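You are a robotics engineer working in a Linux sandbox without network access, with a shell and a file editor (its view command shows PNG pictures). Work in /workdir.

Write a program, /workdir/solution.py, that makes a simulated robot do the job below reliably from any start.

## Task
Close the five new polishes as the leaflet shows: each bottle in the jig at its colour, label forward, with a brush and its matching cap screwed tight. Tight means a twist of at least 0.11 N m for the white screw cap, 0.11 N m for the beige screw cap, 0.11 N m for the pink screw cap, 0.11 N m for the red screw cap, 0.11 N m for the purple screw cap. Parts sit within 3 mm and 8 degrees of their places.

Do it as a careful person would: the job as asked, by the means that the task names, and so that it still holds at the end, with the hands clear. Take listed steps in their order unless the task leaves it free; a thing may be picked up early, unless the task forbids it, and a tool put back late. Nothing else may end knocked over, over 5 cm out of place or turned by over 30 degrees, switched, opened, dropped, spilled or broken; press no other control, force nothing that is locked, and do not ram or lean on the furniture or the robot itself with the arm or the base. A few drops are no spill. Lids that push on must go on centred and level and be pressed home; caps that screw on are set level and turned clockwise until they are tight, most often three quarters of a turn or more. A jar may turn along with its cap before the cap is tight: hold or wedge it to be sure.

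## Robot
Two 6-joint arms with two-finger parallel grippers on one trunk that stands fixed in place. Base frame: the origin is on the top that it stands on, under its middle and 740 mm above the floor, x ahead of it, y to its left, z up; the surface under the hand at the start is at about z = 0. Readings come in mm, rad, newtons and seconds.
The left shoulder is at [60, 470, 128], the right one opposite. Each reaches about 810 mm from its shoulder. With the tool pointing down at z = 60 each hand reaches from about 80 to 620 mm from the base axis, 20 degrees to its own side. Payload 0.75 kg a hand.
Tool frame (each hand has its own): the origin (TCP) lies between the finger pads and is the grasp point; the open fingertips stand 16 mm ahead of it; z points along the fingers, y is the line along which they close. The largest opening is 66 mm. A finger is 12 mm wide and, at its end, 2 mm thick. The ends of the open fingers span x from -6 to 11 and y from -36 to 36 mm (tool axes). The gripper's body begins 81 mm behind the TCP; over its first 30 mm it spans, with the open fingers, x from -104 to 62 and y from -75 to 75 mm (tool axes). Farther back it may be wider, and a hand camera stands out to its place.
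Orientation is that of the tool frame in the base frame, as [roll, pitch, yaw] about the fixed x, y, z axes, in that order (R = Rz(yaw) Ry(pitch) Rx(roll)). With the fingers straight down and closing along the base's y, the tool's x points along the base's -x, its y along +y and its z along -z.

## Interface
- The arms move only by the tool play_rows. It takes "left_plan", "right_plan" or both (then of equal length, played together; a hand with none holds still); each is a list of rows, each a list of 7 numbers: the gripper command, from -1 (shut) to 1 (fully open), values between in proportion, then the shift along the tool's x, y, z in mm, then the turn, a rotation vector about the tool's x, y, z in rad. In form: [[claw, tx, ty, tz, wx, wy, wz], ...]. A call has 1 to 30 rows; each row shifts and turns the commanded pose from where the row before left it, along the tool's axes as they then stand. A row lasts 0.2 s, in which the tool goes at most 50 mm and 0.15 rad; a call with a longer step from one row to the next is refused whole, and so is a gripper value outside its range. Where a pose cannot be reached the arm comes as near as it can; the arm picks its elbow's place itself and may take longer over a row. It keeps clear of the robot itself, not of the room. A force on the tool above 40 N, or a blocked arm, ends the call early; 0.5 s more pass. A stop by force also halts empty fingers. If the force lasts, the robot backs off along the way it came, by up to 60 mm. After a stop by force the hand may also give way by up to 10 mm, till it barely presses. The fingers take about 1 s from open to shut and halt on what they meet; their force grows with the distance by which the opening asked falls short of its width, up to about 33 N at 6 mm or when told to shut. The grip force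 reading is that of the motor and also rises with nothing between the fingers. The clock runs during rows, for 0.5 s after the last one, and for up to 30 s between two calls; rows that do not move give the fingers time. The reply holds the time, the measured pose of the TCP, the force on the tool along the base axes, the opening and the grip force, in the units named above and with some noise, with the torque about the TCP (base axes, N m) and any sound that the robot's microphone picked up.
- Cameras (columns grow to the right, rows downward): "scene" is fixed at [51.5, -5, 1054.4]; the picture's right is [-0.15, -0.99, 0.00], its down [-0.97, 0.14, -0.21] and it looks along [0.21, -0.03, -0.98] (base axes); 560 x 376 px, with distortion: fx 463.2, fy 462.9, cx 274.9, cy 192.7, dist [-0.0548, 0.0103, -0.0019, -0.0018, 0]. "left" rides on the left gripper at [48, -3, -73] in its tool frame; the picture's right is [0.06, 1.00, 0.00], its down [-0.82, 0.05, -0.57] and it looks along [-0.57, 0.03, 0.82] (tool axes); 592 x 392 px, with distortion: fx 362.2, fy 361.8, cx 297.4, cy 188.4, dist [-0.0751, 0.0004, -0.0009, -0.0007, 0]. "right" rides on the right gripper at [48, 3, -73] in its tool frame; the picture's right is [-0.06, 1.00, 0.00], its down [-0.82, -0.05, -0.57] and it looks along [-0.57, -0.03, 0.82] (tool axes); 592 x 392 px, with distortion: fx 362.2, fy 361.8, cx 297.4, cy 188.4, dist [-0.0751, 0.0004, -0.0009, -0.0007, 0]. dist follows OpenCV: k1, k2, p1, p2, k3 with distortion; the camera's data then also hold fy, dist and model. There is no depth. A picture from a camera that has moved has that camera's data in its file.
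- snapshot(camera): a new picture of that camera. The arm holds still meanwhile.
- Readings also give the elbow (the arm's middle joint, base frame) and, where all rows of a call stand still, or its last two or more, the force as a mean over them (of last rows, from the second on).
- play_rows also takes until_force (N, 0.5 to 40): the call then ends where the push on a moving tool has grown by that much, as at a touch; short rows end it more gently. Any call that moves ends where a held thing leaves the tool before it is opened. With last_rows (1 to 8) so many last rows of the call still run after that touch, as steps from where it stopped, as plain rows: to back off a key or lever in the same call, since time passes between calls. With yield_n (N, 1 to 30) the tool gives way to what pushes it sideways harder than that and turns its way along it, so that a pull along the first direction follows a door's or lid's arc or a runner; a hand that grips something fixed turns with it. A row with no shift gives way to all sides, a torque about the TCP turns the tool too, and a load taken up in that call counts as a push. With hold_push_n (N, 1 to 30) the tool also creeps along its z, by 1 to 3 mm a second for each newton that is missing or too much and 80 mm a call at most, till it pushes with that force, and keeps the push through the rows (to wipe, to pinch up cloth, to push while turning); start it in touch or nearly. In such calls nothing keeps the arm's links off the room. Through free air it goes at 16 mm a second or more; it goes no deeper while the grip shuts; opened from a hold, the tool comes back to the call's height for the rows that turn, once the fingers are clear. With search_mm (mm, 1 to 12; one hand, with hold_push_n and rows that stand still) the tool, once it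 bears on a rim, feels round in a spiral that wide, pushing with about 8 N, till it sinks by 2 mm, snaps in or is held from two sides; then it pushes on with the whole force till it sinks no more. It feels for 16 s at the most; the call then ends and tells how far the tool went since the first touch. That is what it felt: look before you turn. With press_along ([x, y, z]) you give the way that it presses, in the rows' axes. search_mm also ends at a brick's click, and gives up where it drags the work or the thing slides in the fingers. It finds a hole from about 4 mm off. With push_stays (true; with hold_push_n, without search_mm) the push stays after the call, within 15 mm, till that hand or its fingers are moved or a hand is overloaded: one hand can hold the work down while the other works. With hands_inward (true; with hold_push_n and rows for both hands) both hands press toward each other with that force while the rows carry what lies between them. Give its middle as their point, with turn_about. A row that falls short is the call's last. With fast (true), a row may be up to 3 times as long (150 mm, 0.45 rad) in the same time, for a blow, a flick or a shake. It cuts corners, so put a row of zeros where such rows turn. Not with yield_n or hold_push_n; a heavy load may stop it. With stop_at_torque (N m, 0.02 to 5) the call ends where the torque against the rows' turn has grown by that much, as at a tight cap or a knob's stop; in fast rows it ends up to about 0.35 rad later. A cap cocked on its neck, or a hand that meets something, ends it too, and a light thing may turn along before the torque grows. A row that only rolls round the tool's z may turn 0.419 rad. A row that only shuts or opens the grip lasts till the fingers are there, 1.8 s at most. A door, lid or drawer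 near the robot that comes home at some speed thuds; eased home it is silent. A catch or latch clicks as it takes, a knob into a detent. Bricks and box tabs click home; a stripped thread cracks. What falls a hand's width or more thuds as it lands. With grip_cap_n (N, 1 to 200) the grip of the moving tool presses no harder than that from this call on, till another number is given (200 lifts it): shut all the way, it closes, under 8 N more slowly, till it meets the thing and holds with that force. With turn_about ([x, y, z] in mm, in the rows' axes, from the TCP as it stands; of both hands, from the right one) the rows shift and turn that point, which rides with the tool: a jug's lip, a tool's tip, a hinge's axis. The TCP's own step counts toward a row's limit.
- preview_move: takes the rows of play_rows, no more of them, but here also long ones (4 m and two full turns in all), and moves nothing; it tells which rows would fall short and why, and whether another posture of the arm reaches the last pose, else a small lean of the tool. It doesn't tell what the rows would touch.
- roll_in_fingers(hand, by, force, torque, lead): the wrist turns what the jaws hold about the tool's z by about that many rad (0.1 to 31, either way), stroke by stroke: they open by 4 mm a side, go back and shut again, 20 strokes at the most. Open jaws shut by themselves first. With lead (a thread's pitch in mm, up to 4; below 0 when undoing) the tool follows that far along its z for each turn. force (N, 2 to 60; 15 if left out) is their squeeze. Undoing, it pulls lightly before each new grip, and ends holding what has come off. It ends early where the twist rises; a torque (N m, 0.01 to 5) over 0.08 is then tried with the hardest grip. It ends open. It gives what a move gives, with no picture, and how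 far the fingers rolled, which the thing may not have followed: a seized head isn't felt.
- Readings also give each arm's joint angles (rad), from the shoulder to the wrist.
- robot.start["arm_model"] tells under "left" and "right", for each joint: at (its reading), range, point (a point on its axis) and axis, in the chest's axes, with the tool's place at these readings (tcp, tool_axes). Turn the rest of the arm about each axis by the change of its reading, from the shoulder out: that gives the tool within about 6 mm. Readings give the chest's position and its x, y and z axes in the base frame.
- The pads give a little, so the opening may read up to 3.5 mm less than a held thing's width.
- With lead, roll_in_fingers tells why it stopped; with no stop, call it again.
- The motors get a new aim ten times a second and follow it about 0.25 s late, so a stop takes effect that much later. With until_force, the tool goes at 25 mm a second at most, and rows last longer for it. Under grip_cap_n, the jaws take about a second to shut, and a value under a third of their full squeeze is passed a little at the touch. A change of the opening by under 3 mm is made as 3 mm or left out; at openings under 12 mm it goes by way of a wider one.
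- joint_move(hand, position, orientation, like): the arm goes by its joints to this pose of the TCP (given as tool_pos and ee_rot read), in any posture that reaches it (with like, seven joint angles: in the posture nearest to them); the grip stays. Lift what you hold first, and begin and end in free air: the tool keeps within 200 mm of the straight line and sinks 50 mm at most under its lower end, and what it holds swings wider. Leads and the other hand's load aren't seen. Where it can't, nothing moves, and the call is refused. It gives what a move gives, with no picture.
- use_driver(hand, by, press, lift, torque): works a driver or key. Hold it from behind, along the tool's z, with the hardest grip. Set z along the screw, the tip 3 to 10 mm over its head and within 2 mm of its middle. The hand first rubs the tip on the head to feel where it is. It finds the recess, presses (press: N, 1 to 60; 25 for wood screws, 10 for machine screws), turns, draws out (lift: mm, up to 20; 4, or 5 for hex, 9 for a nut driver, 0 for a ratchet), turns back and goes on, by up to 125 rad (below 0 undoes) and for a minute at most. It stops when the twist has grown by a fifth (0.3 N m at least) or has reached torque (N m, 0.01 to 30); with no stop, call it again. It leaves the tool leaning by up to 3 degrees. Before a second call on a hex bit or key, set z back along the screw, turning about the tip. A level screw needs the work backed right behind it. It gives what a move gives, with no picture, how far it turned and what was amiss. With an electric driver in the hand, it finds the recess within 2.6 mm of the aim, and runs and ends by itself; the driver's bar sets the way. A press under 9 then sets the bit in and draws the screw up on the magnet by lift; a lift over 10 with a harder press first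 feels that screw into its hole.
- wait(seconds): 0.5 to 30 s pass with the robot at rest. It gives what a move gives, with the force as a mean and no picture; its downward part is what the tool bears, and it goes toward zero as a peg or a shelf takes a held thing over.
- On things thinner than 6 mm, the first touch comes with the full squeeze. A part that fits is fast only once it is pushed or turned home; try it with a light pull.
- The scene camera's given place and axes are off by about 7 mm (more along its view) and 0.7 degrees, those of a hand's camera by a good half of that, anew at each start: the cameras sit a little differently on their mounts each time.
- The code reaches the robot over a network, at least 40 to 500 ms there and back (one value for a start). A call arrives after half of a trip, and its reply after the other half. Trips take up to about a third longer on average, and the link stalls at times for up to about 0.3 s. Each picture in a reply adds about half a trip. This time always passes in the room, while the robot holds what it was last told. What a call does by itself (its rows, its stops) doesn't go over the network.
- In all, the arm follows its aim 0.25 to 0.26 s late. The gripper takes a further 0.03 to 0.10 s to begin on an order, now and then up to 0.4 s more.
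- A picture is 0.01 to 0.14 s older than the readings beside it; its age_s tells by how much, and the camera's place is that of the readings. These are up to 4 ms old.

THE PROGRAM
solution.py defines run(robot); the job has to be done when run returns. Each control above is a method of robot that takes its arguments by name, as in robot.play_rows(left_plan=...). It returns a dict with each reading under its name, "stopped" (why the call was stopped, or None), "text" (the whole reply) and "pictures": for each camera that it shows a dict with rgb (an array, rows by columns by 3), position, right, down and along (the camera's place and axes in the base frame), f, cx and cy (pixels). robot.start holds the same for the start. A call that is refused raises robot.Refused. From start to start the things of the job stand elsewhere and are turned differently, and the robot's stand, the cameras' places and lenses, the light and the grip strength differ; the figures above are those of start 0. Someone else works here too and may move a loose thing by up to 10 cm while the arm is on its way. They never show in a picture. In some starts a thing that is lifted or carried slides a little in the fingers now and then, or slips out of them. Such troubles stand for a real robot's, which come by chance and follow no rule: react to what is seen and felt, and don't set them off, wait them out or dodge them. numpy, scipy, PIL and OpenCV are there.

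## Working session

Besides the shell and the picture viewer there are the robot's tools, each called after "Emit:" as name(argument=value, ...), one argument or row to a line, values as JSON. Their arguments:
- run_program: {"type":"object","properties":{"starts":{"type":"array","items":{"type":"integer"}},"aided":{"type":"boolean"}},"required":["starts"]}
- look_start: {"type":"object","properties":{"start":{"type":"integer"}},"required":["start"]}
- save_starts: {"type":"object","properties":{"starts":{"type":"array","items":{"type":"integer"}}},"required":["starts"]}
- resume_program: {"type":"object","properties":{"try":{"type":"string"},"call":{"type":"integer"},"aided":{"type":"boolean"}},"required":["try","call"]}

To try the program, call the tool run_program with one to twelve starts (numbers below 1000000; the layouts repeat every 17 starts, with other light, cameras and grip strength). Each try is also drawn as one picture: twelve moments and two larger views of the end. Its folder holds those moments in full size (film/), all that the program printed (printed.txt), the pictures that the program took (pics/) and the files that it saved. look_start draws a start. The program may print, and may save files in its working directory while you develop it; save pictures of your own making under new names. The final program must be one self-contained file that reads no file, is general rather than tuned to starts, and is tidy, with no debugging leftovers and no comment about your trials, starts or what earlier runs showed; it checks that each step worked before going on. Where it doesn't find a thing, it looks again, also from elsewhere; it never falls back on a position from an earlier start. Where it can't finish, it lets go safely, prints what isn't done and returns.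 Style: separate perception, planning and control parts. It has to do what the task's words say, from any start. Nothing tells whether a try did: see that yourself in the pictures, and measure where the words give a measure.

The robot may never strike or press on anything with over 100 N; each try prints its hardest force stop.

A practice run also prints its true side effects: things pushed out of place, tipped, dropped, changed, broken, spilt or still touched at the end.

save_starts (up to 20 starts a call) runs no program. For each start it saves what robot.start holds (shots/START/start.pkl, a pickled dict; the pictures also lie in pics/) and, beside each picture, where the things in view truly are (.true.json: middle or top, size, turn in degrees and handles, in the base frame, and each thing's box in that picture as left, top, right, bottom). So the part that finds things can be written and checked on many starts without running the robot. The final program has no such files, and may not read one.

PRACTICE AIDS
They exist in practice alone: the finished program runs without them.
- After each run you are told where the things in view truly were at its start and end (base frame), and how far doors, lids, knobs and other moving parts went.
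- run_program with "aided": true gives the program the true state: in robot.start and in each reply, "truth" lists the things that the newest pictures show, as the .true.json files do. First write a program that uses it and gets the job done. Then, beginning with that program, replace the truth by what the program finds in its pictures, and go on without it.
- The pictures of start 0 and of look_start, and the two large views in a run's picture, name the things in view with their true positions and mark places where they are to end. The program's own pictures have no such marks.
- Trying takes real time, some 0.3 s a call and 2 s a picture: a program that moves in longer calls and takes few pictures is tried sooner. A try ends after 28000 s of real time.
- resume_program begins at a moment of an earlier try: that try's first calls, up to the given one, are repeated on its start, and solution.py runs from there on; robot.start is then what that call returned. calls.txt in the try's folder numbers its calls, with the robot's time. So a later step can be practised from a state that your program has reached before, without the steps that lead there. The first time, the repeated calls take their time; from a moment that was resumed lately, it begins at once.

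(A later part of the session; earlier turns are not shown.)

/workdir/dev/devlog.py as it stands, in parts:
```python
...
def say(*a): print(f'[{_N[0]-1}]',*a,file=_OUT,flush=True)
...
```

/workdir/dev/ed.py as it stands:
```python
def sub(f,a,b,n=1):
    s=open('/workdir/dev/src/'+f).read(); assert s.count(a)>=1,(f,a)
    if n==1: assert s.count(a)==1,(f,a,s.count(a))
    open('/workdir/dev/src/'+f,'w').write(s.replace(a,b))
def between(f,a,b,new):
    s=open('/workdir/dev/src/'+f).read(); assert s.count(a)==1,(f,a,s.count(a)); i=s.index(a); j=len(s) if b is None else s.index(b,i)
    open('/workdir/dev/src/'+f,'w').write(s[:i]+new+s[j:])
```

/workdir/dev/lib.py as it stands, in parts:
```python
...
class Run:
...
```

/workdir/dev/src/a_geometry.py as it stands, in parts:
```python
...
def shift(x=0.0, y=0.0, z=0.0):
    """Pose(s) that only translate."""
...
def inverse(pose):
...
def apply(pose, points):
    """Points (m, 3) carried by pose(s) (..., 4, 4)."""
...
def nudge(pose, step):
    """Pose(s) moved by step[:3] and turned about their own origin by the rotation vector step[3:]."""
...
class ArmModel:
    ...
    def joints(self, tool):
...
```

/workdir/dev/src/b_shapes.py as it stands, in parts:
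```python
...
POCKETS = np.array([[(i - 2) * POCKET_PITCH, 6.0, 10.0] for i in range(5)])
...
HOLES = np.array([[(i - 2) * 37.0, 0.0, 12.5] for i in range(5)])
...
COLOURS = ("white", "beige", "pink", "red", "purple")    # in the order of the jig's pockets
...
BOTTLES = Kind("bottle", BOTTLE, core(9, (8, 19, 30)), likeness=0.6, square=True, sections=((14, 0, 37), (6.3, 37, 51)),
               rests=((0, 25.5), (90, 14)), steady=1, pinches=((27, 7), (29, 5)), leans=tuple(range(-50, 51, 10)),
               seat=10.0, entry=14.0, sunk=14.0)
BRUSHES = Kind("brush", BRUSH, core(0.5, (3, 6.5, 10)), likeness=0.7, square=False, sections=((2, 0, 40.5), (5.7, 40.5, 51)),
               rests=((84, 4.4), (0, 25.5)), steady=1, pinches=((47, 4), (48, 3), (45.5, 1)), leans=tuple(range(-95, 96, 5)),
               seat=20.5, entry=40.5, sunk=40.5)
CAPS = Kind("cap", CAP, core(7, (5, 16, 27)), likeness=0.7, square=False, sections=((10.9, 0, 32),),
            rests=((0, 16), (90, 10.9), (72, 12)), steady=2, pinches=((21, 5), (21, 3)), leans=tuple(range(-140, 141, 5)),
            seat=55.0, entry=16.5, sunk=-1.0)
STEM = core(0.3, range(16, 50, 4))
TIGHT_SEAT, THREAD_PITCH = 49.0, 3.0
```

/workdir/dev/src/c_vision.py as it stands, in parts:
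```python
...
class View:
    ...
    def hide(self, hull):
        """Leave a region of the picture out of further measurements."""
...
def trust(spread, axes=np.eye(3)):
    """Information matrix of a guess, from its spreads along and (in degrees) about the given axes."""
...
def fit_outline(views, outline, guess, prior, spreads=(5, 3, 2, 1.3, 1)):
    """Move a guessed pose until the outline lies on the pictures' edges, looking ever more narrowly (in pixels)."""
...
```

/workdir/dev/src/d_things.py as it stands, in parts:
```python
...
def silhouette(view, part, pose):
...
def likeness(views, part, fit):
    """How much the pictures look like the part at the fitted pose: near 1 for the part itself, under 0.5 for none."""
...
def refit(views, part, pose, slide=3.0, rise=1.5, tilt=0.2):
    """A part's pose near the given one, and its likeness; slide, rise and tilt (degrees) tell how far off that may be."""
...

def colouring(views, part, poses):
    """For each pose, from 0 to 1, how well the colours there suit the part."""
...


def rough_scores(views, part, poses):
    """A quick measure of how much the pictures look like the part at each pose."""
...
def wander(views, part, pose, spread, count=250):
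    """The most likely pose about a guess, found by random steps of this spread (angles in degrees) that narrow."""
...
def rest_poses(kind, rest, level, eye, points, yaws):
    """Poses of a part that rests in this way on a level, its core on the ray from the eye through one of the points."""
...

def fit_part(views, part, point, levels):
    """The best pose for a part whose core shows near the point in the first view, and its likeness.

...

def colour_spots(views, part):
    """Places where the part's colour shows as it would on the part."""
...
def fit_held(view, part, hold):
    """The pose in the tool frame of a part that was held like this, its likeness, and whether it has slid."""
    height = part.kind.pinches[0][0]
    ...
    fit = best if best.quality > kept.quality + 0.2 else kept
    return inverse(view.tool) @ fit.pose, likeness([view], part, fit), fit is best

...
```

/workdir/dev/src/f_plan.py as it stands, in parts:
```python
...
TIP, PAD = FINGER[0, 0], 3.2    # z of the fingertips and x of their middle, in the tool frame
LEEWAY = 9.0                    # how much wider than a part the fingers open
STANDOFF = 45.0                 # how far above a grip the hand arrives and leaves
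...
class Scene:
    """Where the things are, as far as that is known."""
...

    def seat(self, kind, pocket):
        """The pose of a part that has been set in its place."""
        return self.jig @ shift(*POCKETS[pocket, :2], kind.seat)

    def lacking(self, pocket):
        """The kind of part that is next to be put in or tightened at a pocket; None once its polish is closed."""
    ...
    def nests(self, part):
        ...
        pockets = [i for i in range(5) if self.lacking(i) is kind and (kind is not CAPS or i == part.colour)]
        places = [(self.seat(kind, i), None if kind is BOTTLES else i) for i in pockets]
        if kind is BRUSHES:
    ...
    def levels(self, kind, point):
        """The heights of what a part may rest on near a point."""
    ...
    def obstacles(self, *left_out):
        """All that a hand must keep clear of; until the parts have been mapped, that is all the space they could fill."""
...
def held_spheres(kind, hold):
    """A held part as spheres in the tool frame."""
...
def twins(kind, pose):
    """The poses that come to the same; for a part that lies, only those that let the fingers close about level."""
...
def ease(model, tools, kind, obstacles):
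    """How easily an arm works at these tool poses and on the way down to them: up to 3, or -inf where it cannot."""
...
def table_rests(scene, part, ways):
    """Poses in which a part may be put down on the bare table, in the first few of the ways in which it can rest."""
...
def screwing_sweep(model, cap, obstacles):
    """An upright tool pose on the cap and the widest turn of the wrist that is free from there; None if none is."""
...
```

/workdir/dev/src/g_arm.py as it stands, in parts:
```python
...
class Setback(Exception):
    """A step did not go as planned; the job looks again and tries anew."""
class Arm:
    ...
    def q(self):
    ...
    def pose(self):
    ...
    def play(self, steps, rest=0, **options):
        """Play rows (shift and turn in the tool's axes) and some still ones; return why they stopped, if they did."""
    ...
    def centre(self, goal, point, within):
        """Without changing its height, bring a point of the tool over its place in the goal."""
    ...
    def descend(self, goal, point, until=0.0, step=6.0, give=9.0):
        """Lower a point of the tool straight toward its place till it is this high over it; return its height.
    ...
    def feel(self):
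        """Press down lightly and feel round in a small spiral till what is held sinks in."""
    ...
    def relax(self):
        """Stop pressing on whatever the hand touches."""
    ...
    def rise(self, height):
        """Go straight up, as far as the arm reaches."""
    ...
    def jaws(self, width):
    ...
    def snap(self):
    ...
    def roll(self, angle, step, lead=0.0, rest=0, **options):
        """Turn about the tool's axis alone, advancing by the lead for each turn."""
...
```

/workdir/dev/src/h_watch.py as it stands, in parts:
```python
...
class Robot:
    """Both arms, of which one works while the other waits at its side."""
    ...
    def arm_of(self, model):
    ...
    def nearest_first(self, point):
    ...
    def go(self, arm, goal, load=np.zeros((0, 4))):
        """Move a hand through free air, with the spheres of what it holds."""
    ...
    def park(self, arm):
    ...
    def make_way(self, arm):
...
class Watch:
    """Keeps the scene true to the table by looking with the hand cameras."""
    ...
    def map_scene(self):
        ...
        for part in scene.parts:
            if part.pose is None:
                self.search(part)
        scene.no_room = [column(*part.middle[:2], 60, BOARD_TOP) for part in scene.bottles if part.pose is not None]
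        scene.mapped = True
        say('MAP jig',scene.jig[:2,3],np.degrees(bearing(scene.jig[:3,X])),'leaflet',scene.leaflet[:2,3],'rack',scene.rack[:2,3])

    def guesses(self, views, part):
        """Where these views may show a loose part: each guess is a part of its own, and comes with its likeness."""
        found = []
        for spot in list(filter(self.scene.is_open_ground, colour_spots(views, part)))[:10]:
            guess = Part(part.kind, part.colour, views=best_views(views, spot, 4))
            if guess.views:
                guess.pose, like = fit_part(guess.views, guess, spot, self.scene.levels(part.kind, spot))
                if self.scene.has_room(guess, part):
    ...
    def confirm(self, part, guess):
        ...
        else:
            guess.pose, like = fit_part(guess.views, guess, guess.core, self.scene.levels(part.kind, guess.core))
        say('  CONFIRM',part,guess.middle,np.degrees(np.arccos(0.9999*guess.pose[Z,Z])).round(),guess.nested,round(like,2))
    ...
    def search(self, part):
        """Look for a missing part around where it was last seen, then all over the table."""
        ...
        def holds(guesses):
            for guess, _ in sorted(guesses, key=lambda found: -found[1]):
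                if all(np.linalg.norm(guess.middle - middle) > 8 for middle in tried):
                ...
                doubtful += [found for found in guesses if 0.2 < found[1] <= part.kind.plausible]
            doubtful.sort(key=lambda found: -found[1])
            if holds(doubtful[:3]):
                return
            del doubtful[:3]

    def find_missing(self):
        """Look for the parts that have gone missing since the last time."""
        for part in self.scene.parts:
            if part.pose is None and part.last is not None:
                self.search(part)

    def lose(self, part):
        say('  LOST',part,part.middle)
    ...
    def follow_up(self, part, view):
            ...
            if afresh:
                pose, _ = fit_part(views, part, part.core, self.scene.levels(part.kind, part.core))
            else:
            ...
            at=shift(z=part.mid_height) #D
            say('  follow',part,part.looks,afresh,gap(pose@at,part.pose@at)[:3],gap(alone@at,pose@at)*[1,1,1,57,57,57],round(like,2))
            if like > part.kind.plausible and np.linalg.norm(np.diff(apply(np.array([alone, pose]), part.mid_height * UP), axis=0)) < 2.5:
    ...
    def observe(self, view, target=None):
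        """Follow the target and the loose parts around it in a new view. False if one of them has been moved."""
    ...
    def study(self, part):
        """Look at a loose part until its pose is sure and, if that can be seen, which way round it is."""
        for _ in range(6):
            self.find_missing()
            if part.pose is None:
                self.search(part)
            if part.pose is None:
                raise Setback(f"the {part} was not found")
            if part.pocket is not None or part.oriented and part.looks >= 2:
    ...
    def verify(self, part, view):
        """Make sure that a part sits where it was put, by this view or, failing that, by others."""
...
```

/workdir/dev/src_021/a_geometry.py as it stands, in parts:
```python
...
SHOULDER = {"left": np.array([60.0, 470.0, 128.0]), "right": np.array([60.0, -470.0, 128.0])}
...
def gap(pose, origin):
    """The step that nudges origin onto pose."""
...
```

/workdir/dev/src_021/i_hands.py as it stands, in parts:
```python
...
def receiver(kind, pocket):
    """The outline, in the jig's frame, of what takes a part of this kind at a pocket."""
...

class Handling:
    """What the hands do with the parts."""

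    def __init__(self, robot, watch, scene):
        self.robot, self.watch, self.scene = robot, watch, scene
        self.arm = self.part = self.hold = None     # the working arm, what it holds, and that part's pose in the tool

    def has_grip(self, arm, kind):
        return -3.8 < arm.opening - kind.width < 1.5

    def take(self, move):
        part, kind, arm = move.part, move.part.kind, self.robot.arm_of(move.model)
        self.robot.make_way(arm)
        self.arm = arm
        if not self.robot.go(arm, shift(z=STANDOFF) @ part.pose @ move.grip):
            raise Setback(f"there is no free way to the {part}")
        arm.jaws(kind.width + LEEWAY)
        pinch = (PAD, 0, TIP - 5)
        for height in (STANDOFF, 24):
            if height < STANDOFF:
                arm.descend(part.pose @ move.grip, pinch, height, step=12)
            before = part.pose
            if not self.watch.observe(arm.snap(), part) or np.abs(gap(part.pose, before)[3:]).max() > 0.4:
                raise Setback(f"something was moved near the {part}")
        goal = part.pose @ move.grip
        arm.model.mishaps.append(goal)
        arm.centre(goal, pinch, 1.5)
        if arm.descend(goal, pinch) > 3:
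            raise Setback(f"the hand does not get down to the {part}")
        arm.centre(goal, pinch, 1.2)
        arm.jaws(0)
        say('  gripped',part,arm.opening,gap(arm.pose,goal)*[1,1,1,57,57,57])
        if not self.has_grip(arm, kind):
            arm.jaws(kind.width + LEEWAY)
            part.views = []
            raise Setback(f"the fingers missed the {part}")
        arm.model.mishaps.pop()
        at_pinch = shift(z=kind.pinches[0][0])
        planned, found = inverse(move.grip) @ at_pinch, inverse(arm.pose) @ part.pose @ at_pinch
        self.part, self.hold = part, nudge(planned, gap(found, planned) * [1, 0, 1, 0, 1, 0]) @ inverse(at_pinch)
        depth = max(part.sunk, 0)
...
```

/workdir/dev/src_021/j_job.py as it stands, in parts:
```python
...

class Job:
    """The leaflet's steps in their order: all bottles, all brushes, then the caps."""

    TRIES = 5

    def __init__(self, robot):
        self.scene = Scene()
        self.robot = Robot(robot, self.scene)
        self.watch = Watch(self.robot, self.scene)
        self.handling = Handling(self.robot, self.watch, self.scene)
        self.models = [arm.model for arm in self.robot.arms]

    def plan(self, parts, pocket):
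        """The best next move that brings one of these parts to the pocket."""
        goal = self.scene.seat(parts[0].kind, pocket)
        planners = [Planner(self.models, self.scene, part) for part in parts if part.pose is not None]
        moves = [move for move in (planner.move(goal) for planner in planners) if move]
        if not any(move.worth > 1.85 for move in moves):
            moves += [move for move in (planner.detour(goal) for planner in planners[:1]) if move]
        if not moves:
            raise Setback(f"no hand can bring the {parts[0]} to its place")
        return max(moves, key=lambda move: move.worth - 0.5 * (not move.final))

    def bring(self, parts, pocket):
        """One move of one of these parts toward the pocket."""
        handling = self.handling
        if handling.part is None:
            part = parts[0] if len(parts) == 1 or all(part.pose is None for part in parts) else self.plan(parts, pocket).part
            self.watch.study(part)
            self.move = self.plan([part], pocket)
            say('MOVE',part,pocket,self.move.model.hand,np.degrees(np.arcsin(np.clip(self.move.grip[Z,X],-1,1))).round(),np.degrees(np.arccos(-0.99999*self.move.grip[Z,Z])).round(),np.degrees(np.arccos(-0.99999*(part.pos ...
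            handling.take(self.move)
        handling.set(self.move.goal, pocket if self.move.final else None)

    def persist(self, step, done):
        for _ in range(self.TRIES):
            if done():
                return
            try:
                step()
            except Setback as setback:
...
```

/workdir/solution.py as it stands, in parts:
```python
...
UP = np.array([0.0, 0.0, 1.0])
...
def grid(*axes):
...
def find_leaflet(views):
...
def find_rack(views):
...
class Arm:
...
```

```bash
cd /workdir/dev; python - <<'E'
from ed import *
sub('h_watch.py','''        found = []
        for spot in list(filter(self.scene.is_open_ground, colour_spots(views, part)))[:10]:
''','''        found, spots = [], list(filter(self.scene.is_open_ground, colour_spots(views, part)))
        for spot in spots[:8] if part.kind is BRUSHES else spots:
''')
between('h_watch.py','    def find_missing(self):','    def lose','''    def find_missing(self):
        """Look for the parts that have gone missing since the last time."""
        for part in 2 * self.scene.parts:
            if part.pose is None and part.last is not None:
                self.search(part)

''')
sub('h_watch.py','''            self.find_missing()
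            if part.pose is None:
                self.search(part)
            if part.pose is None:
''','''            if part.pose is None:
                self.search(part)
            self.find_missing()
            if part.pose is None:
''')
between('i_hands.py','class Handling:',None,'''class Handling:
    """What the hands do with the parts."""

    PINCH = (PAD, 0, TIP - 5)       # the point of the tool that is steered when it is empty
    SNUG, TIGHT = 0.1, 0.2          # N m: where a cap is turned on with care, and where it is left

    def __init__(self, robot, watch, scene):
        self.robot, self.watch, self.scene = robot, watch, scene
        self.arm = self.part = self.hold = None     # the working arm, what it holds, and that part's pose in the tool

    def has_grip(self, kind):
        return -3.8 < self.arm.opening - kind.width < 1.5

    def begin(self, arm, tool, width):
        """Bring an arm over a tool pose, with the other one out of the way, and open its fingers."""
        self.robot.make_way(arm)
        self.arm = arm
        self.robot.go(arm, shift(z=STANDOFF) @ tool)
        arm.jaws(width)

    def carry(self, move):
        """Take a part and set it at its goal; if that keeps failing, put it down on the table."""
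        depth = self.grasp(move)
        for attempt in range(3):
            try:
                if not attempt:
                    self.arm.rise(max(depth + 14, 30))
                    self.hold = self.check_hold(self.arm.snap())
                return self.set(move.goal, move.pocket)
            except Setback as setback:
                print("setback:", setback)
                say('SETBACK in carry',setback)
                self.get_clear()
                if self.part is None:
                    raise Setback(f"the {move.part} did not get to its place") from None
        self.put_down()
        raise Setback(f"the {move.part} had to be put down")

    def grasp(self, move):
        """Close the fingers on a part, following it by sight on the way down; return how deep it sits in a hole."""
        part, kind, arm = move.part, move.part.kind, self.robot.arm_of(move.model)
        arm.model.mishaps.append(part.pose @ move.grip)
        self.begin(arm, part.pose @ move.grip, kind.width + LEEWAY)
        for height in (STANDOFF, 24):
            if height < STANDOFF:
                arm.descend(part.pose @ move.grip, self.PINCH, height, step=12)
            before = part.pose
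            if not self.watch.observe(arm.snap(), part) or np.abs(gap(part.pose, before) / [12, 12, 12, 0.4, 0.4, 0.4]).max() > 1:
                raise Setback(f"something was moved near the {part}")
        goal = part.pose @ move.grip
        arm.centre(goal, self.PINCH, 1.5)
        if arm.descend(goal, self.PINCH) > 3:
            part.looks = 0
            raise Setback(f"the hand does not get down to the {part}")
        arm.centre(goal, self.PINCH, 1.2)
        arm.jaws(0)
        say('  gripped',part,arm.opening,gap(arm.pose,goal)*[1,1,1,57,57,57])
        if not self.has_grip(kind):
            part.looks = 0
            raise Setback(f"the fingers missed the {part}")
        arm.model.mishaps.pop()
        at_pinch, depth = shift(z=kind.pinches[0][0]), max(part.sunk, 0)
        planned, found = inverse(move.grip) @ at_pinch, inverse(arm.pose) @ part.pose @ at_pinch
        self.part, self.hold = part, nudge(planned, gap(found, planned) * [1, 0, 1, 0, 1, 0]) @ inverse(at_pinch)
        self.watch.lose(part)
        return depth

    def check_grip(self):
        if not self.has_grip(self.part.kind):
            raise Setback(f"the {self.part} slipped out of the fingers")

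    def check_hold(self, view):
        """Make sure that the part is still in the fingers, and see how it sits there."""
        self.check_grip()
        hold, slid = fit_held(view, self.part, self.hold)
        at=shift(z=self.part.kind.pinches[0][0]) #D
        say('  HOLD',self.part,gap(hold@at,self.hold@at)*[1,1,1,57,57,57],'SLID'*slid,self.hold[:3].ravel().round(4).tolist())
        if slid:
            self.hold = hold
        view.hide(silhouette(view, self.part, view.tool @ hold))
        return hold

    def aim(self, view, goal, pocket):
        """The goal as the picture shows it."""
        if pocket is None:
            return goal
        fit = fit_outline([view], receiver(self.part.kind, pocket), self.scene.jig,
                          trust([1.0, 1.0, 0.4, 0.02, 0.02, 0.02]), (5, 3, 2, 1.3))
        say('  AIM',gap(fit.pose,self.scene.jig)[:3],round(fit.quality,2),round(fit.shown,2))
        return goal if fit.quality < 0.35 else shift(*gap(fit.pose, self.scene.jig)[:2]) @ goal

    def rate_goals(self, goal):
        """The twins of a goal, and the ease of setting the held part at each."""
        goals = twins(self.part.kind, goal)
        return goals, ease(self.arm.model, goals @ inverse(self.hold), self.part.kind, self.scene.obstacles())

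    def set(self, goal, pocket):
        """Set the held part at the goal: in its place at a pocket or, with none, on the table."""
        arm, part, kind = self.arm, self.part, self.part.kind
        entry = 0.0 if pocket is None else kind.entry
        goals, worth = self.rate_goals(goal)
        if not np.isfinite(worth.max()):
            raise Setback(f"the {part} cannot be set the way it is held")
        goal = goals[np.argmax(worth)]
        arm.model.mishaps.append(goal @ inverse(self.hold))
        self.robot.go(arm, shift(z=max(STANDOFF, entry + 14)) @ goal @ inverse(self.hold), held_spheres(kind, self.hold))
        tool, foot = self.line_up(goal, pocket, entry)
        self.insert(tool, foot, entry)
        arm.model.mishaps.pop()
        arm.jaws(kind.width + LEEWAY)
        part.pose, part.pocket, part.last, part.turned, self.part = goal, pocket, None, 0.0, None
        part.oriented, part.sunk = (kind is BRUSHES, -1.0) if pocket is None else (True, kind.sunk)
        arm.rise(STANDOFF)
        if pocket is not None:
            self.watch.verify(part, arm.snap())

    def line_up(self, goal, pocket, entry):
        """By sight, bring the held part just over its goal; return the tool's pose there and the part's foot in it."""
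        arm = self.arm
        for height in (entry + 12, entry + 4, entry + 4):
            view = arm.snap()
            hold = self.check_hold(view)
            tool, foot = self.aim(view, goal, pocket) @ inverse(hold), hold[:3, 3]
            offset = arm.offset(tool, foot)
            say('  over',height,offset)
            if np.hypot(*offset[:2]) < 0.8 and offset[Z] < entry + 6:
                break
            arm.descend(tool, foot, height, step=9 if height > entry + 4 else 5)
            arm.centre(tool, foot, 0.7 if height < entry + 12 else 1.5)
        return tool, foot

    def insert(self, tool, foot, entry):
        """Lower the held part till it is borne at its goal, feeling for the way in where it catches."""
        arm = self.arm
        left = arm.descend(tool, foot, step=5, give=5)
        for _ in range(2):
            if left > 3.5 and entry:
                self.check_grip()
                arm.feel()
                say('  FELT',arm.offset(tool,foot),arm.reply['text'][-150:].replace('\\n',' '))
                left = arm.descend(tool, foot, step=5, give=5)
        arm.relax()
        self.check_grip()
        if left > (3.5 if entry else 10):
            raise Setback(f"the {self.part} does not go in")

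    def put_down(self):
        """Get rid of the held part gently: on open ground if it can be, else straight below."""
        rests = list(table_rests(self.scene, self.part, 2))
        worth = np.array([self.rate_goals(rest)[1].max() for rest in rests])
        for i in np.argsort(-worth)[:min(3, np.isfinite(worth).sum())]:
            if self.part is not None:
                try:
                    return self.set(rests[i], None)
                except Setback:
                    self.get_clear()
        if self.part is not None:
            with contextlib.suppress(Setback):
                self.arm.descend(shift(z=-self.arm.pose[Z, 3]) @ self.arm.pose, self.PINCH, give=5)
            self.part.last, self.part = self.arm.pose[:3, 3], None
            self.get_clear()

    def get_clear(self):
        """After a setback, see whether the working hand still holds something, and lift it over all things."""
        arm = self.arm
        for _ in range(2):
            with contextlib.suppress(Setback):
                arm.play([], rest=2)
                if self.part is not None and not self.has_grip(self.part.kind):
                    self.part.last, self.part = arm.pose[:3, 3], None
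                if self.part is None and arm.width < 1:
                    arm.jaws(arm.opening + LEEWAY + 2)
                if arm.pose[Z, 3] < 125:
                    arm.rise(125 - arm.pose[Z, 3])
                return

    def screw(self, cap):
        """Turn a cap that has been set on its bottle, stroke by stroke, until it is tight."""
        def depth():
            return min(cap.turned * THREAD_PITCH / (2 * np.pi), CAPS.seat - TIGHT_SEAT)

        def worth(option):
            arm, start, span = option
            return span + 0.3 * (span > 0 and arm is self.arm and arm.model.joints(start)[2] > 0.7)

        seat, width = self.scene.seat(CAPS, cap.pocket), CAPS.width + LEEWAY + 2
        arm, start, span = max(((arm, *screwing_sweep(arm.model, seat, self.scene.obstacles(cap)))
                                for arm in self.robot.nearest_first(cap.middle)), key=worth)
        if span < 0.5:
            raise Setback(f"no hand can turn the {cap}")
        self.begin(arm, start, width)
        self.watch.verify(cap, arm.snap())
        if cap.looks:
            self.begin(arm, start, width)
        snug, axis = False, (0, 0, self.PINCH[Z])
        arm.descend(start, axis, 16, step=10)
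        arm.centre(start, axis, 1.0)
        for stroke in range(int(3.2 * 2 * np.pi / span) + 2):
            arm.descend(start, axis, 1.5 - depth())
            arm.centre(start, axis, 1.2 if stroke else 0.8)
            arm.jaws(0)
            if not self.has_grip(CAPS):
                raise Setback(f"the fingers missed the {cap}")
            begin = arm.q[5]
            snug = snug or arm.roll(span, 0.12, THREAD_PITCH, stop_at_torque=self.SNUG) is not None
            say('  stroke',arm.hand,round(arm.q[5]-begin,2),arm.pose[:3,3]-start[:3,3],round(arm.twist,2),arm.reply[arm.hand+'_force'],arm.opening,snug)
            if snug:
                cap.tight = self.tighten(begin + span + 0.1)
                snug = arm.q[5] > begin + span
            if cap.tight and cap.turned + arm.q[5] - begin < 2 * np.pi:
                cap.tight = False
                arm.roll(begin - arm.q[5], 0.12, THREAD_PITCH)
                raise Setback(f"the {cap} binds before it is down")
            cap.turned += arm.q[5] - begin
            cap.pose = shift(z=-depth()) @ seat
            arm.jaws(width)
            if cap.tight:
                break
            arm.roll(begin - arm.q[5], 0.4, rest=1)
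        say('  SCREWED',cap,cap.tight,round(cap.turned/6.283,2))
        if not cap.tight:
            raise Setback(f"the {cap} does not get tight")
        cap.pose = shift(z=TIGHT_SEAT - CAPS.seat) @ seat
        arm.rise(STANDOFF)
        self.watch.verify(cap, arm.snap())

    def tighten(self, limit):
        """Turn on in small steps, up to this angle of the wrist; True once the twist is well over what is asked."""
        arm, twists, best = self.arm, [0.0] * 3, 0.0
        while arm.q[5] < limit and len(twists) < 21 and best < self.TIGHT:
            arm.roll(0.05, 0.05, THREAD_PITCH, rest=1)
            twists.append(arm.twist)
            best = max(best, np.mean(twists[-3:]))
        say('   creep',np.array(twists[3:]))
        return best >= self.TIGHT * (1.0 if len(twists) < 21 else 0.8)
''')
sub('d_things.py','''    """The pose in the tool frame of a part that was held like this, its likeness, and whether it has slid."""''','''    """The pose in the tool frame of a part that was held like this, and whether it has slid."""''')
sub('d_things.py','return inverse(view.tool) @ fit.pose, likeness([view], part, fit), fit is best','return inverse(view.tool) @ fit.pose, fit is best')
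between('j_job.py','class Job:',None,'''class Job:
    """The leaflet's steps in their order: all bottles, all brushes, then the caps."""

    def __init__(self, robot):
        self.scene = Scene()
        self.robot = Robot(robot, self.scene)
        self.watch = Watch(self.robot, self.scene)
        self.handling = Handling(self.robot, self.watch, self.scene)

    def plan(self, parts, pocket):
        move = plan([arm.model for arm in self.robot.arms], self.scene, parts, pocket)
        if move is None:
            parts[0].looks = 0
            raise Setback(f"no hand can bring the {parts[0]} to its place")
        return move

    def advance(self, kind, pocket):
        """Make one move toward having a part of this kind in place at a pocket."""
        self.watch.find_missing()
        if self.scene.lacking(pocket) is not kind:
            return
        parts = [part for part in self.scene.parts
                 if part.kind is kind and (part.pocket is None if kind is BRUSHES else part.colour == pocket)]
        known = [part for part in parts if part.pose is not None]
        part = self.plan(known, pocket).part if len(known) > 1 else (known or parts)[0]
        if part.pocket is not None:
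            self.handling.screw(part)
            return
        self.watch.study(part)
        if part.pocket is None:
            move = self.plan([part], pocket)
            say('MOVE',part,pocket,move.model.hand,np.degrees(np.arcsin(np.clip(move.grip[Z,X],-1,1))).round(),np.degrees(np.arccos(-0.99999*move.grip[Z,Z])).round(),np.degrees(np.arccos(-0.99999*(part.pose@move.grip)[Z,Z])).round(),move.pocket is not None,round(move.worth,1),part.middle)
            self.handling.carry(move)

    def persist(self, step, done):
        """Repeat a step until it has its effect, or has gone wrong or led nowhere too often."""
        patience = 12
        while patience > 0 and not done():
            try:
                step()
                patience -= 2
            except Setback as setback:
                print("setback:", setback)
                say('SETBACK',setback)
                self.handling.get_clear()
                patience -= 3

    def work(self):
        scene = self.scene
        self.persist(self.watch.map_scene, lambda: scene.mapped)
        for kind, hand in ((BOTTLES, "left"), (BRUSHES, "right"), (CAPS, "right")) if scene.mapped else ():
            far_first = np.argsort(-np.linalg.norm(apply(scene.jig, POCKETS) - SHOULDER[hand], axis=1)).tolist()
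            for pocket in 2 * far_first:
                self.persist(lambda: self.advance(kind, pocket), lambda: scene.lacking(pocket) is not kind)

    def finish(self):
        """Take the hands away and tell what has not been done."""
        for arm in self.robot.arms:
            self.persist(lambda: self.robot.park(arm), lambda: arm in self.robot.waiting)
        undone = {BOTTLES: "its bottle is not in the jig", BRUSHES: "it has no brush", CAPS: "its cap is not screwed tight"}
        for pocket, colour in enumerate(COLOURS):
            kind = self.scene.lacking(pocket)
            print(f"{colour} polish:", f"not done, {undone[kind]}" if kind else "closed")
            say('RESULT',colour,kind and kind.name)


def run(robot):
    job = Job(robot)
    job.work()
    job.finish()
''')
sub('i_hands.py','''        self.arm = self.part = self.hold = None     # the working arm, what it holds, and that part's pose in the tool
''','''        self.arm, self.part, self.hold = robot.arms[0], None, None   # the working arm, what it holds, and how
''')
E
sh build.sh; sed -n '/def map_scene/,/def guesses/p' src/h_watch.py
```

```text
2117 ../solution.py
    def map_scene(self):
        """Survey the table, calibrate both arms on the jig, and find all things."""
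        scene, views = self.scene, []
        for places in (self.SURVEY, self.WIDER):
            views += self.sweep(places)
            for view in views:
                self.sight_jig(view)
            if scene.jig is not None:
                break
        else:
            raise Setback("the jig was not found")
        for view in views:
            view.update()
        scene.leaflet = find_leaflet(views)
        views += list(self.calibrate())
        for view in views:
            view.update()
        scene.leaflet, scene.rack = find_leaflet(views), find_rack(views)
        if scene.leaflet is None or scene.rack is None:
            views += self.sweep(self.WIDER)
            scene.leaflet, scene.rack = find_leaflet(views), find_rack(views)
        if scene.leaflet is None or scene.rack is None:
            raise Setback("the leaflet or the brush rack was not found")
        for brush, hole in zip(scene.brushes, HOLES):
            brush.pose, brush.sunk = scene.rack @ shift(*hole), BRUSHES.sunk
        for pair in zip(scene.bottles, scene.caps):
            self.recognise(views, pair)
        self.sightings.clear()
        for part in scene.parts:
            if part.pose is None:
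                self.search(part)
        scene.no_room = [column(*part.middle[:2], 60, BOARD_TOP) for part in scene.bottles if part.pose is not None]
        scene.mapped = True
        say('MAP jig',scene.jig[:2,3],np.degrees(bearing(scene.jig[:3,X])),'leaflet',scene.leaflet[:2,3],'rack',scene.rack[:2,3])

    def guesses(self, views, part):
```

```bash
cd /workdir/dev; python - <<'E'
from ed import *
sub('f_plan.py','''    def seat(self, kind, pocket):
        """The pose of a part that has been set in its place."""
        return self.jig @ shift(*POCKETS[pocket, :2], kind.seat)
''','''    def seat(self, kind, pocket, turned=0.0):
        """The pose of a part that has been set in its place and, if it is a cap, screwed on by this angle."""
        return self.jig @ shift(*POCKETS[pocket, :2], kind.seat - min(THREAD_PITCH * turned / (2 * np.pi), THREAD_LENGTH))
''')
sub('f_plan.py','(self.seat(kind, i), None if','(self.seat(kind, i, part.turned), None if')
sub('b_shapes.py','TIGHT_SEAT, THREAD_PITCH = 49.0, 3.0','THREAD_PITCH, THREAD_LENGTH = 3.0, 6.0')
sub('i_hands.py','''        def depth():
            return min(cap.turned * THREAD_PITCH / (2 * np.pi), CAPS.seat - TIGHT_SEAT)

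''','')
sub('i_hands.py','arm.descend(start, axis, 1.5 - depth())','arm.descend(start, axis, 1.5 + cap.pose[Z, 3] - seat[Z, 3])')
sub('i_hands.py','cap.pose = shift(z=-depth()) @ seat','cap.pose = self.scene.seat(CAPS, cap.pocket, cap.turned)')
sub('i_hands.py','cap.pose = shift(z=TIGHT_SEAT - CAPS.seat) @ seat','cap.pose = shift(z=-THREAD_LENGTH) @ seat')
sub('j_job.py','''    job.work()
    job.finish()
''','''    try:
        job.work()
    finally:
        job.finish()
''')
sub('j_job.py','''        """Take the hands away and tell what has not been done."""
''','''        """Let go, take the hands away, and tell what has been done and what has not."""
        if self.handling.part is not None:
            self.handling.put_down()
''')
E
cat > exp5.py <<'E'


import os as _os
_START=int(_os.getcwd().split('start')[-1])
if _START>=100000:
    _rng=np.random.default_rng(_START); _DROPS={}
    _set0=Handling.set; _line0=Handling.line_up
    def _drop(H,why):
        arm=H.arm; say('DROP',why,H.part,arm.pose[:3,3]); _DROPS[H.part]=1
        arm.jaws(0); raise Setback('test drop')
    def _set(H,goal,pocket):
        if H.part not in _DROPS and len(_DROPS)<5 and _rng.random()<0.3:
            arm=H.arm; kind=H.part.kind; goals,worth=H.rate_goals(goal); g=goals[np.argmax(worth)]
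            body=np.vstack([hand_spheres(arm.opening),held_spheres(kind,H.hold)])
            path=route(arm.model,arm.pose,shift(z=max(STANDOFF,kind.entry+14))@g@inverse(H.hold),body,H.scene.obstacles())
            if path is not None:
                n=int(_rng.integers(1,len(path)+1))
                if n>2: arm.follow(path[:n-2],rest=0)
                arm.width=kind.width+6; arm.follow(path[max(n-2,0):n],rest=4); _drop(H,f'{n}/{len(path)}')
        return _set0(H,goal,pocket)
    def _line(H,goal,pocket,entry):
        r=_line0(H,goal,pocket,entry)
        if H.part not in _DROPS and len(_DROPS)<5 and _rng.random()<0.08:
            H.arm.jaws(H.part.kind.width+6); _drop(H,'over')
        return r
    Handling.set=_set; Handling.line_up=_line
E
sh build.sh; cat exp5.py >> ../solution.py; cp -r src src_022
cat > t67.py <<'E'
from lib import *
import lib
# offline mapping on logged survey views
for run in sys.argv[1:]:
    R=Run(run); sc=Scene(); sc.jig=R.jig; n=int([l for l in R.out.split('\n') if 'MAP' in l][0].split(']')[0][1:])
    V=[R.view(i) for i in R.snaps if i<=n]; sc.leaflet,sc.rack=find_leaflet(V),find_rack(V)
    for b,h in zip(sc.brushes,HOLES): b.pose,b.sunk=sc.rack@shift(*h),BRUSHES.sunk
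    W=Watch(None,sc); t=time.time()
    for pair in zip(sc.bottles,sc.caps): W.recognise(V,pair)
    print(run,time.time()-t,[round(np.degrees(np.arccos(0.99999*p.pose[2,2]))) if p.pose is not None else None for p in sc.parts])
    t=time.time(); m=plan(list(R.M.values()),sc,[sc.caps[0]],0); print(m and (m.pocket,m.worth),time.time()-t)
E
python t67.py 018_start2 018_start4
```

```text
2118 ../solution.py
  evidence white bottle [-0.72  0.    0.    0.53] False
  found white bottle [229.76 321.06  34.65] 0.81
  evidence white cap [1.33 0.  ] False
  found white cap [ 186.28 -242.4    21.07] 1.04
  evidence beige bottle [ 1.12 -1.6   0.   -0.26] False
  found beige bottle [298.74 255.68  34.32] 0.79
  evidence beige cap [ 0.  -1.6] True
  found beige cap [ 116.51 -100.89   10.49] 1.09
  evidence pink bottle [ 0.    0.    0.   -0.72] False
  found pink bottle [235.82 364.72  34.11] 0.77
  evidence pink cap [0.81 0.  ] False
  found pink cap [ 184.55 -387.94   10.65] 1.09
  evidence red bottle [0.  0.  0.  1.9] True
  found red bottle [301.62 317.34  33.86] 0.8
  evidence red cap [ 0.31 -1.17] True
  found red cap [ 171.79 -175.11   19.35] 1.09
  evidence purple bottle [ 0.   -0.71  0.   -1.6 ] False
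  found purple bottle [226.53 259.    33.84] 0.77
  evidence purple cap [ 0. -2.] True
  found purple cap [ 263.8  -226.84   19.14] 1.05
018_start2 37.87751531600952 [0, 3, 0, 0, 0, 0, 0, 0, 0, 0, 90, 89, 90, 90, 90]
None 0.10527205467224121
  evidence white bottle [-2.  0.  0.  0.] False
  found white bottle [230.12 301.42  34.49] 0.76
  evidence white cap [ 3.   -1.47] True
  found white cap [  38.02 -105.47   10.97] 0.95
  evidence beige bottle [ 0.    0.   -0.95 -0.07] False
  found beige bottle [309.81 278.7   34.84] 0.83
  evidence beige cap [ 0. -2.] True
  found beige cap [ 217.04 -135.8    19.31] 1.1
  evidence pink bottle [-2.    0.    0.    0.16] False
  found pink bottle [271.75 364.71  33.82] 0.88
  evidence pink cap [ 0.   -1.07] False
  found pink cap [ 180.11 -307.46   19.6 ] 1.09
  evidence red bottle [0.   0.   0.   0.33] False
  found red bottle [292.61 322.95  34.48] 0.86
  evidence red cap [ 0. -2.] True
  found red cap [  74.16 -131.73   11.23] 1.11
  evidence purple bottle [ 0.    0.   -1.14  0.  ] False
  found purple bottle [225.23 255.89  33.99] 0.82
  evidence purple cap [ 0. -2.] True
  found purple cap [ 241.19 -220.72   24.17] 1.0
018_start4 53.10325813293457 [0, 5, 0, 0, 0, 0, 0, 0, 0, 0, 90, 90, 90, 90, 0]
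None 0.13734650611877441
```

```bash
cd /workdir/dev; python - <<'E'
from ed import *
between('d_things.py','def fit_part(','def colour_spots','''def fit_resting(views, part, point, levels):
    """The best few poses, with their likeness, of a part that rests on one of the levels near where the first view shows the point."""
    kind, guesses = part.kind, []
    around = point + min(kind.width / 2, 9) * np.column_stack(grid(np.linspace(-1, 1, 7), np.linspace(-1, 1, 7), [0]))
    for rest, level in itertools.product(kind.rests, levels):
        span = 2 * np.pi if rest[0] else np.pi / 2 if kind.square else 0.1
        yaws = np.arange(0, span, np.pi / (36 if kind is BRUSHES else 12))
        poses = rest_poses(kind, rest, level, views[0].eye, around, yaws)
        poses = poses[np.argsort(-colouring(views, part, poses))[:max(49, len(poses) // 4)]]
        scores = rough_scores(views, part, poses)
        guesses.append((poses[np.argmax(scores)], scores.max()))
    return best_first(refit(views, part, pose) for pose, _ in best_first(guesses)[:4])


def fit_leaning(views, part, guess):
    """The pose and likeness of a part that may lean on something; one that nearly stands is taken to stand."""
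    pose, like = refit(views, part, wander(views, part, guess, [4, 4, 7, 25, 25, 25]), rise=3, tilt=6)
    if abs(pose[Z, Z]) < 0.985:
        return pose, like
    upright = nudge(pose @ part.kind.middle, np.r_[0, 0, 0, np.cross(pose[:3, Z], UP) * np.sign(pose[Z, Z])])
    return refit(views, part, upright @ inverse(part.kind.middle))


def fit_loose(views, part, levels):
    """The pose and likeness of a loose part that is known only roughly, by two views or more."""
    fits = fit_resting(views, part, part.core, levels)
    if len(views) > 1 and fits[0][1] < part.kind.likeness + 0.15:
        pose, like = best_first(fit_leaning(views, part, guess) for guess, _ in fits)[0]
        if like > fits[0][1] + 0.1:
            return pose, like
    return fits[0]


''')
sub('d_things.py','def colouring(','''def best_first(pairs):
    return sorted(pairs, key=lambda pair: -pair[1])


def colouring(''')
sub('h_watch.py','guess.pose, like = fit_part(guess.views, guess, spot, self.scene.levels(part.kind, spot))','guess.pose, like = fit_resting(guess.views, guess, spot, self.scene.levels(part.kind, spot))[0]')
sub('h_watch.py','fit_part(guess.views, guess, guess.core, self','fit_loose(guess.views, guess, self')
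sub('h_watch.py','fit_part(views, part, part.core, self','fit_loose(views, part, self')
sub('h_watch.py','sorted(guesses, key=lambda found: -found[1])','best_first(guesses)')
sub('h_watch.py','''            doubtful.sort(key=lambda found: -found[1])
            if holds(doubtful[:3]):
                return
            del doubtful[:3]
''','''            if holds(best_first(doubtful)[:3]):
                return
            doubtful = best_first(doubtful)[3:]
''')
sub('h_watch.py',"say('  follow',part,part.looks,afresh,","say('  follow',part,part.looks,afresh,np.degrees(np.arccos(0.99999*pose[Z,Z])).round(),")
E
sed -i 's/t=time.time(); m=plan/sc.mapped=True; t=time.time(); m=plan/' t67.py; python t67.py 018_start2 018_start4 | grep -v evid; sh build.sh; cat exp5.py >> ../solution.py; rm -r src_022; cp -r src src_022
```

```text
  found white bottle [229.76 321.06  34.65] 0.81
  found white cap [ 186.28 -242.4    21.07] 1.04
  found beige bottle [297.85 255.27  34.98] 0.76
  found beige cap [ 116.77 -100.82   11.47] 1.08
  found pink bottle [235.82 364.72  34.11] 0.77
  found pink cap [ 184.55 -387.94   10.65] 1.09
  found red bottle [301.62 317.34  33.86] 0.8
  found red cap [ 171.79 -175.11   19.35] 1.09
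  found purple bottle [226.53 259.    33.84] 0.77
  found purple cap [ 263.8  -226.84   19.14] 1.05
018_start2 18.287227153778076 [0, 0, 0, 0, 0, 0, 0, 0, 0, 0, 90, 90, 90, 90, 90]
(None, np.float64(2.528837708602249)) 2.3228626251220703
  found white bottle [230.12 301.42  34.49] 0.76
  found white cap [  38.02 -105.47   10.97] 0.95
  found beige bottle [308.88 278.    34.62] 0.81
  found beige cap [ 217.04 -135.8    19.31] 1.1
  found pink bottle [271.75 364.71  33.82] 0.88
  found pink cap [ 180.11 -307.46   19.6 ] 1.09
  found red bottle [292.61 322.95  34.48] 0.86
  found red cap [  74.16 -131.73   11.23] 1.11
  found purple bottle [225.23 255.89  33.99] 0.82
  found purple cap [ 241.19 -220.72   24.17] 1.0
018_start4 22.822609424591064 [0, 0, 0, 0, 0, 0, 0, 0, 0, 0, 90, 90, 90, 90, 0]
(None, np.float64(2.76898980748024)) 2.3030924797058105
2129 ../solution.py
```

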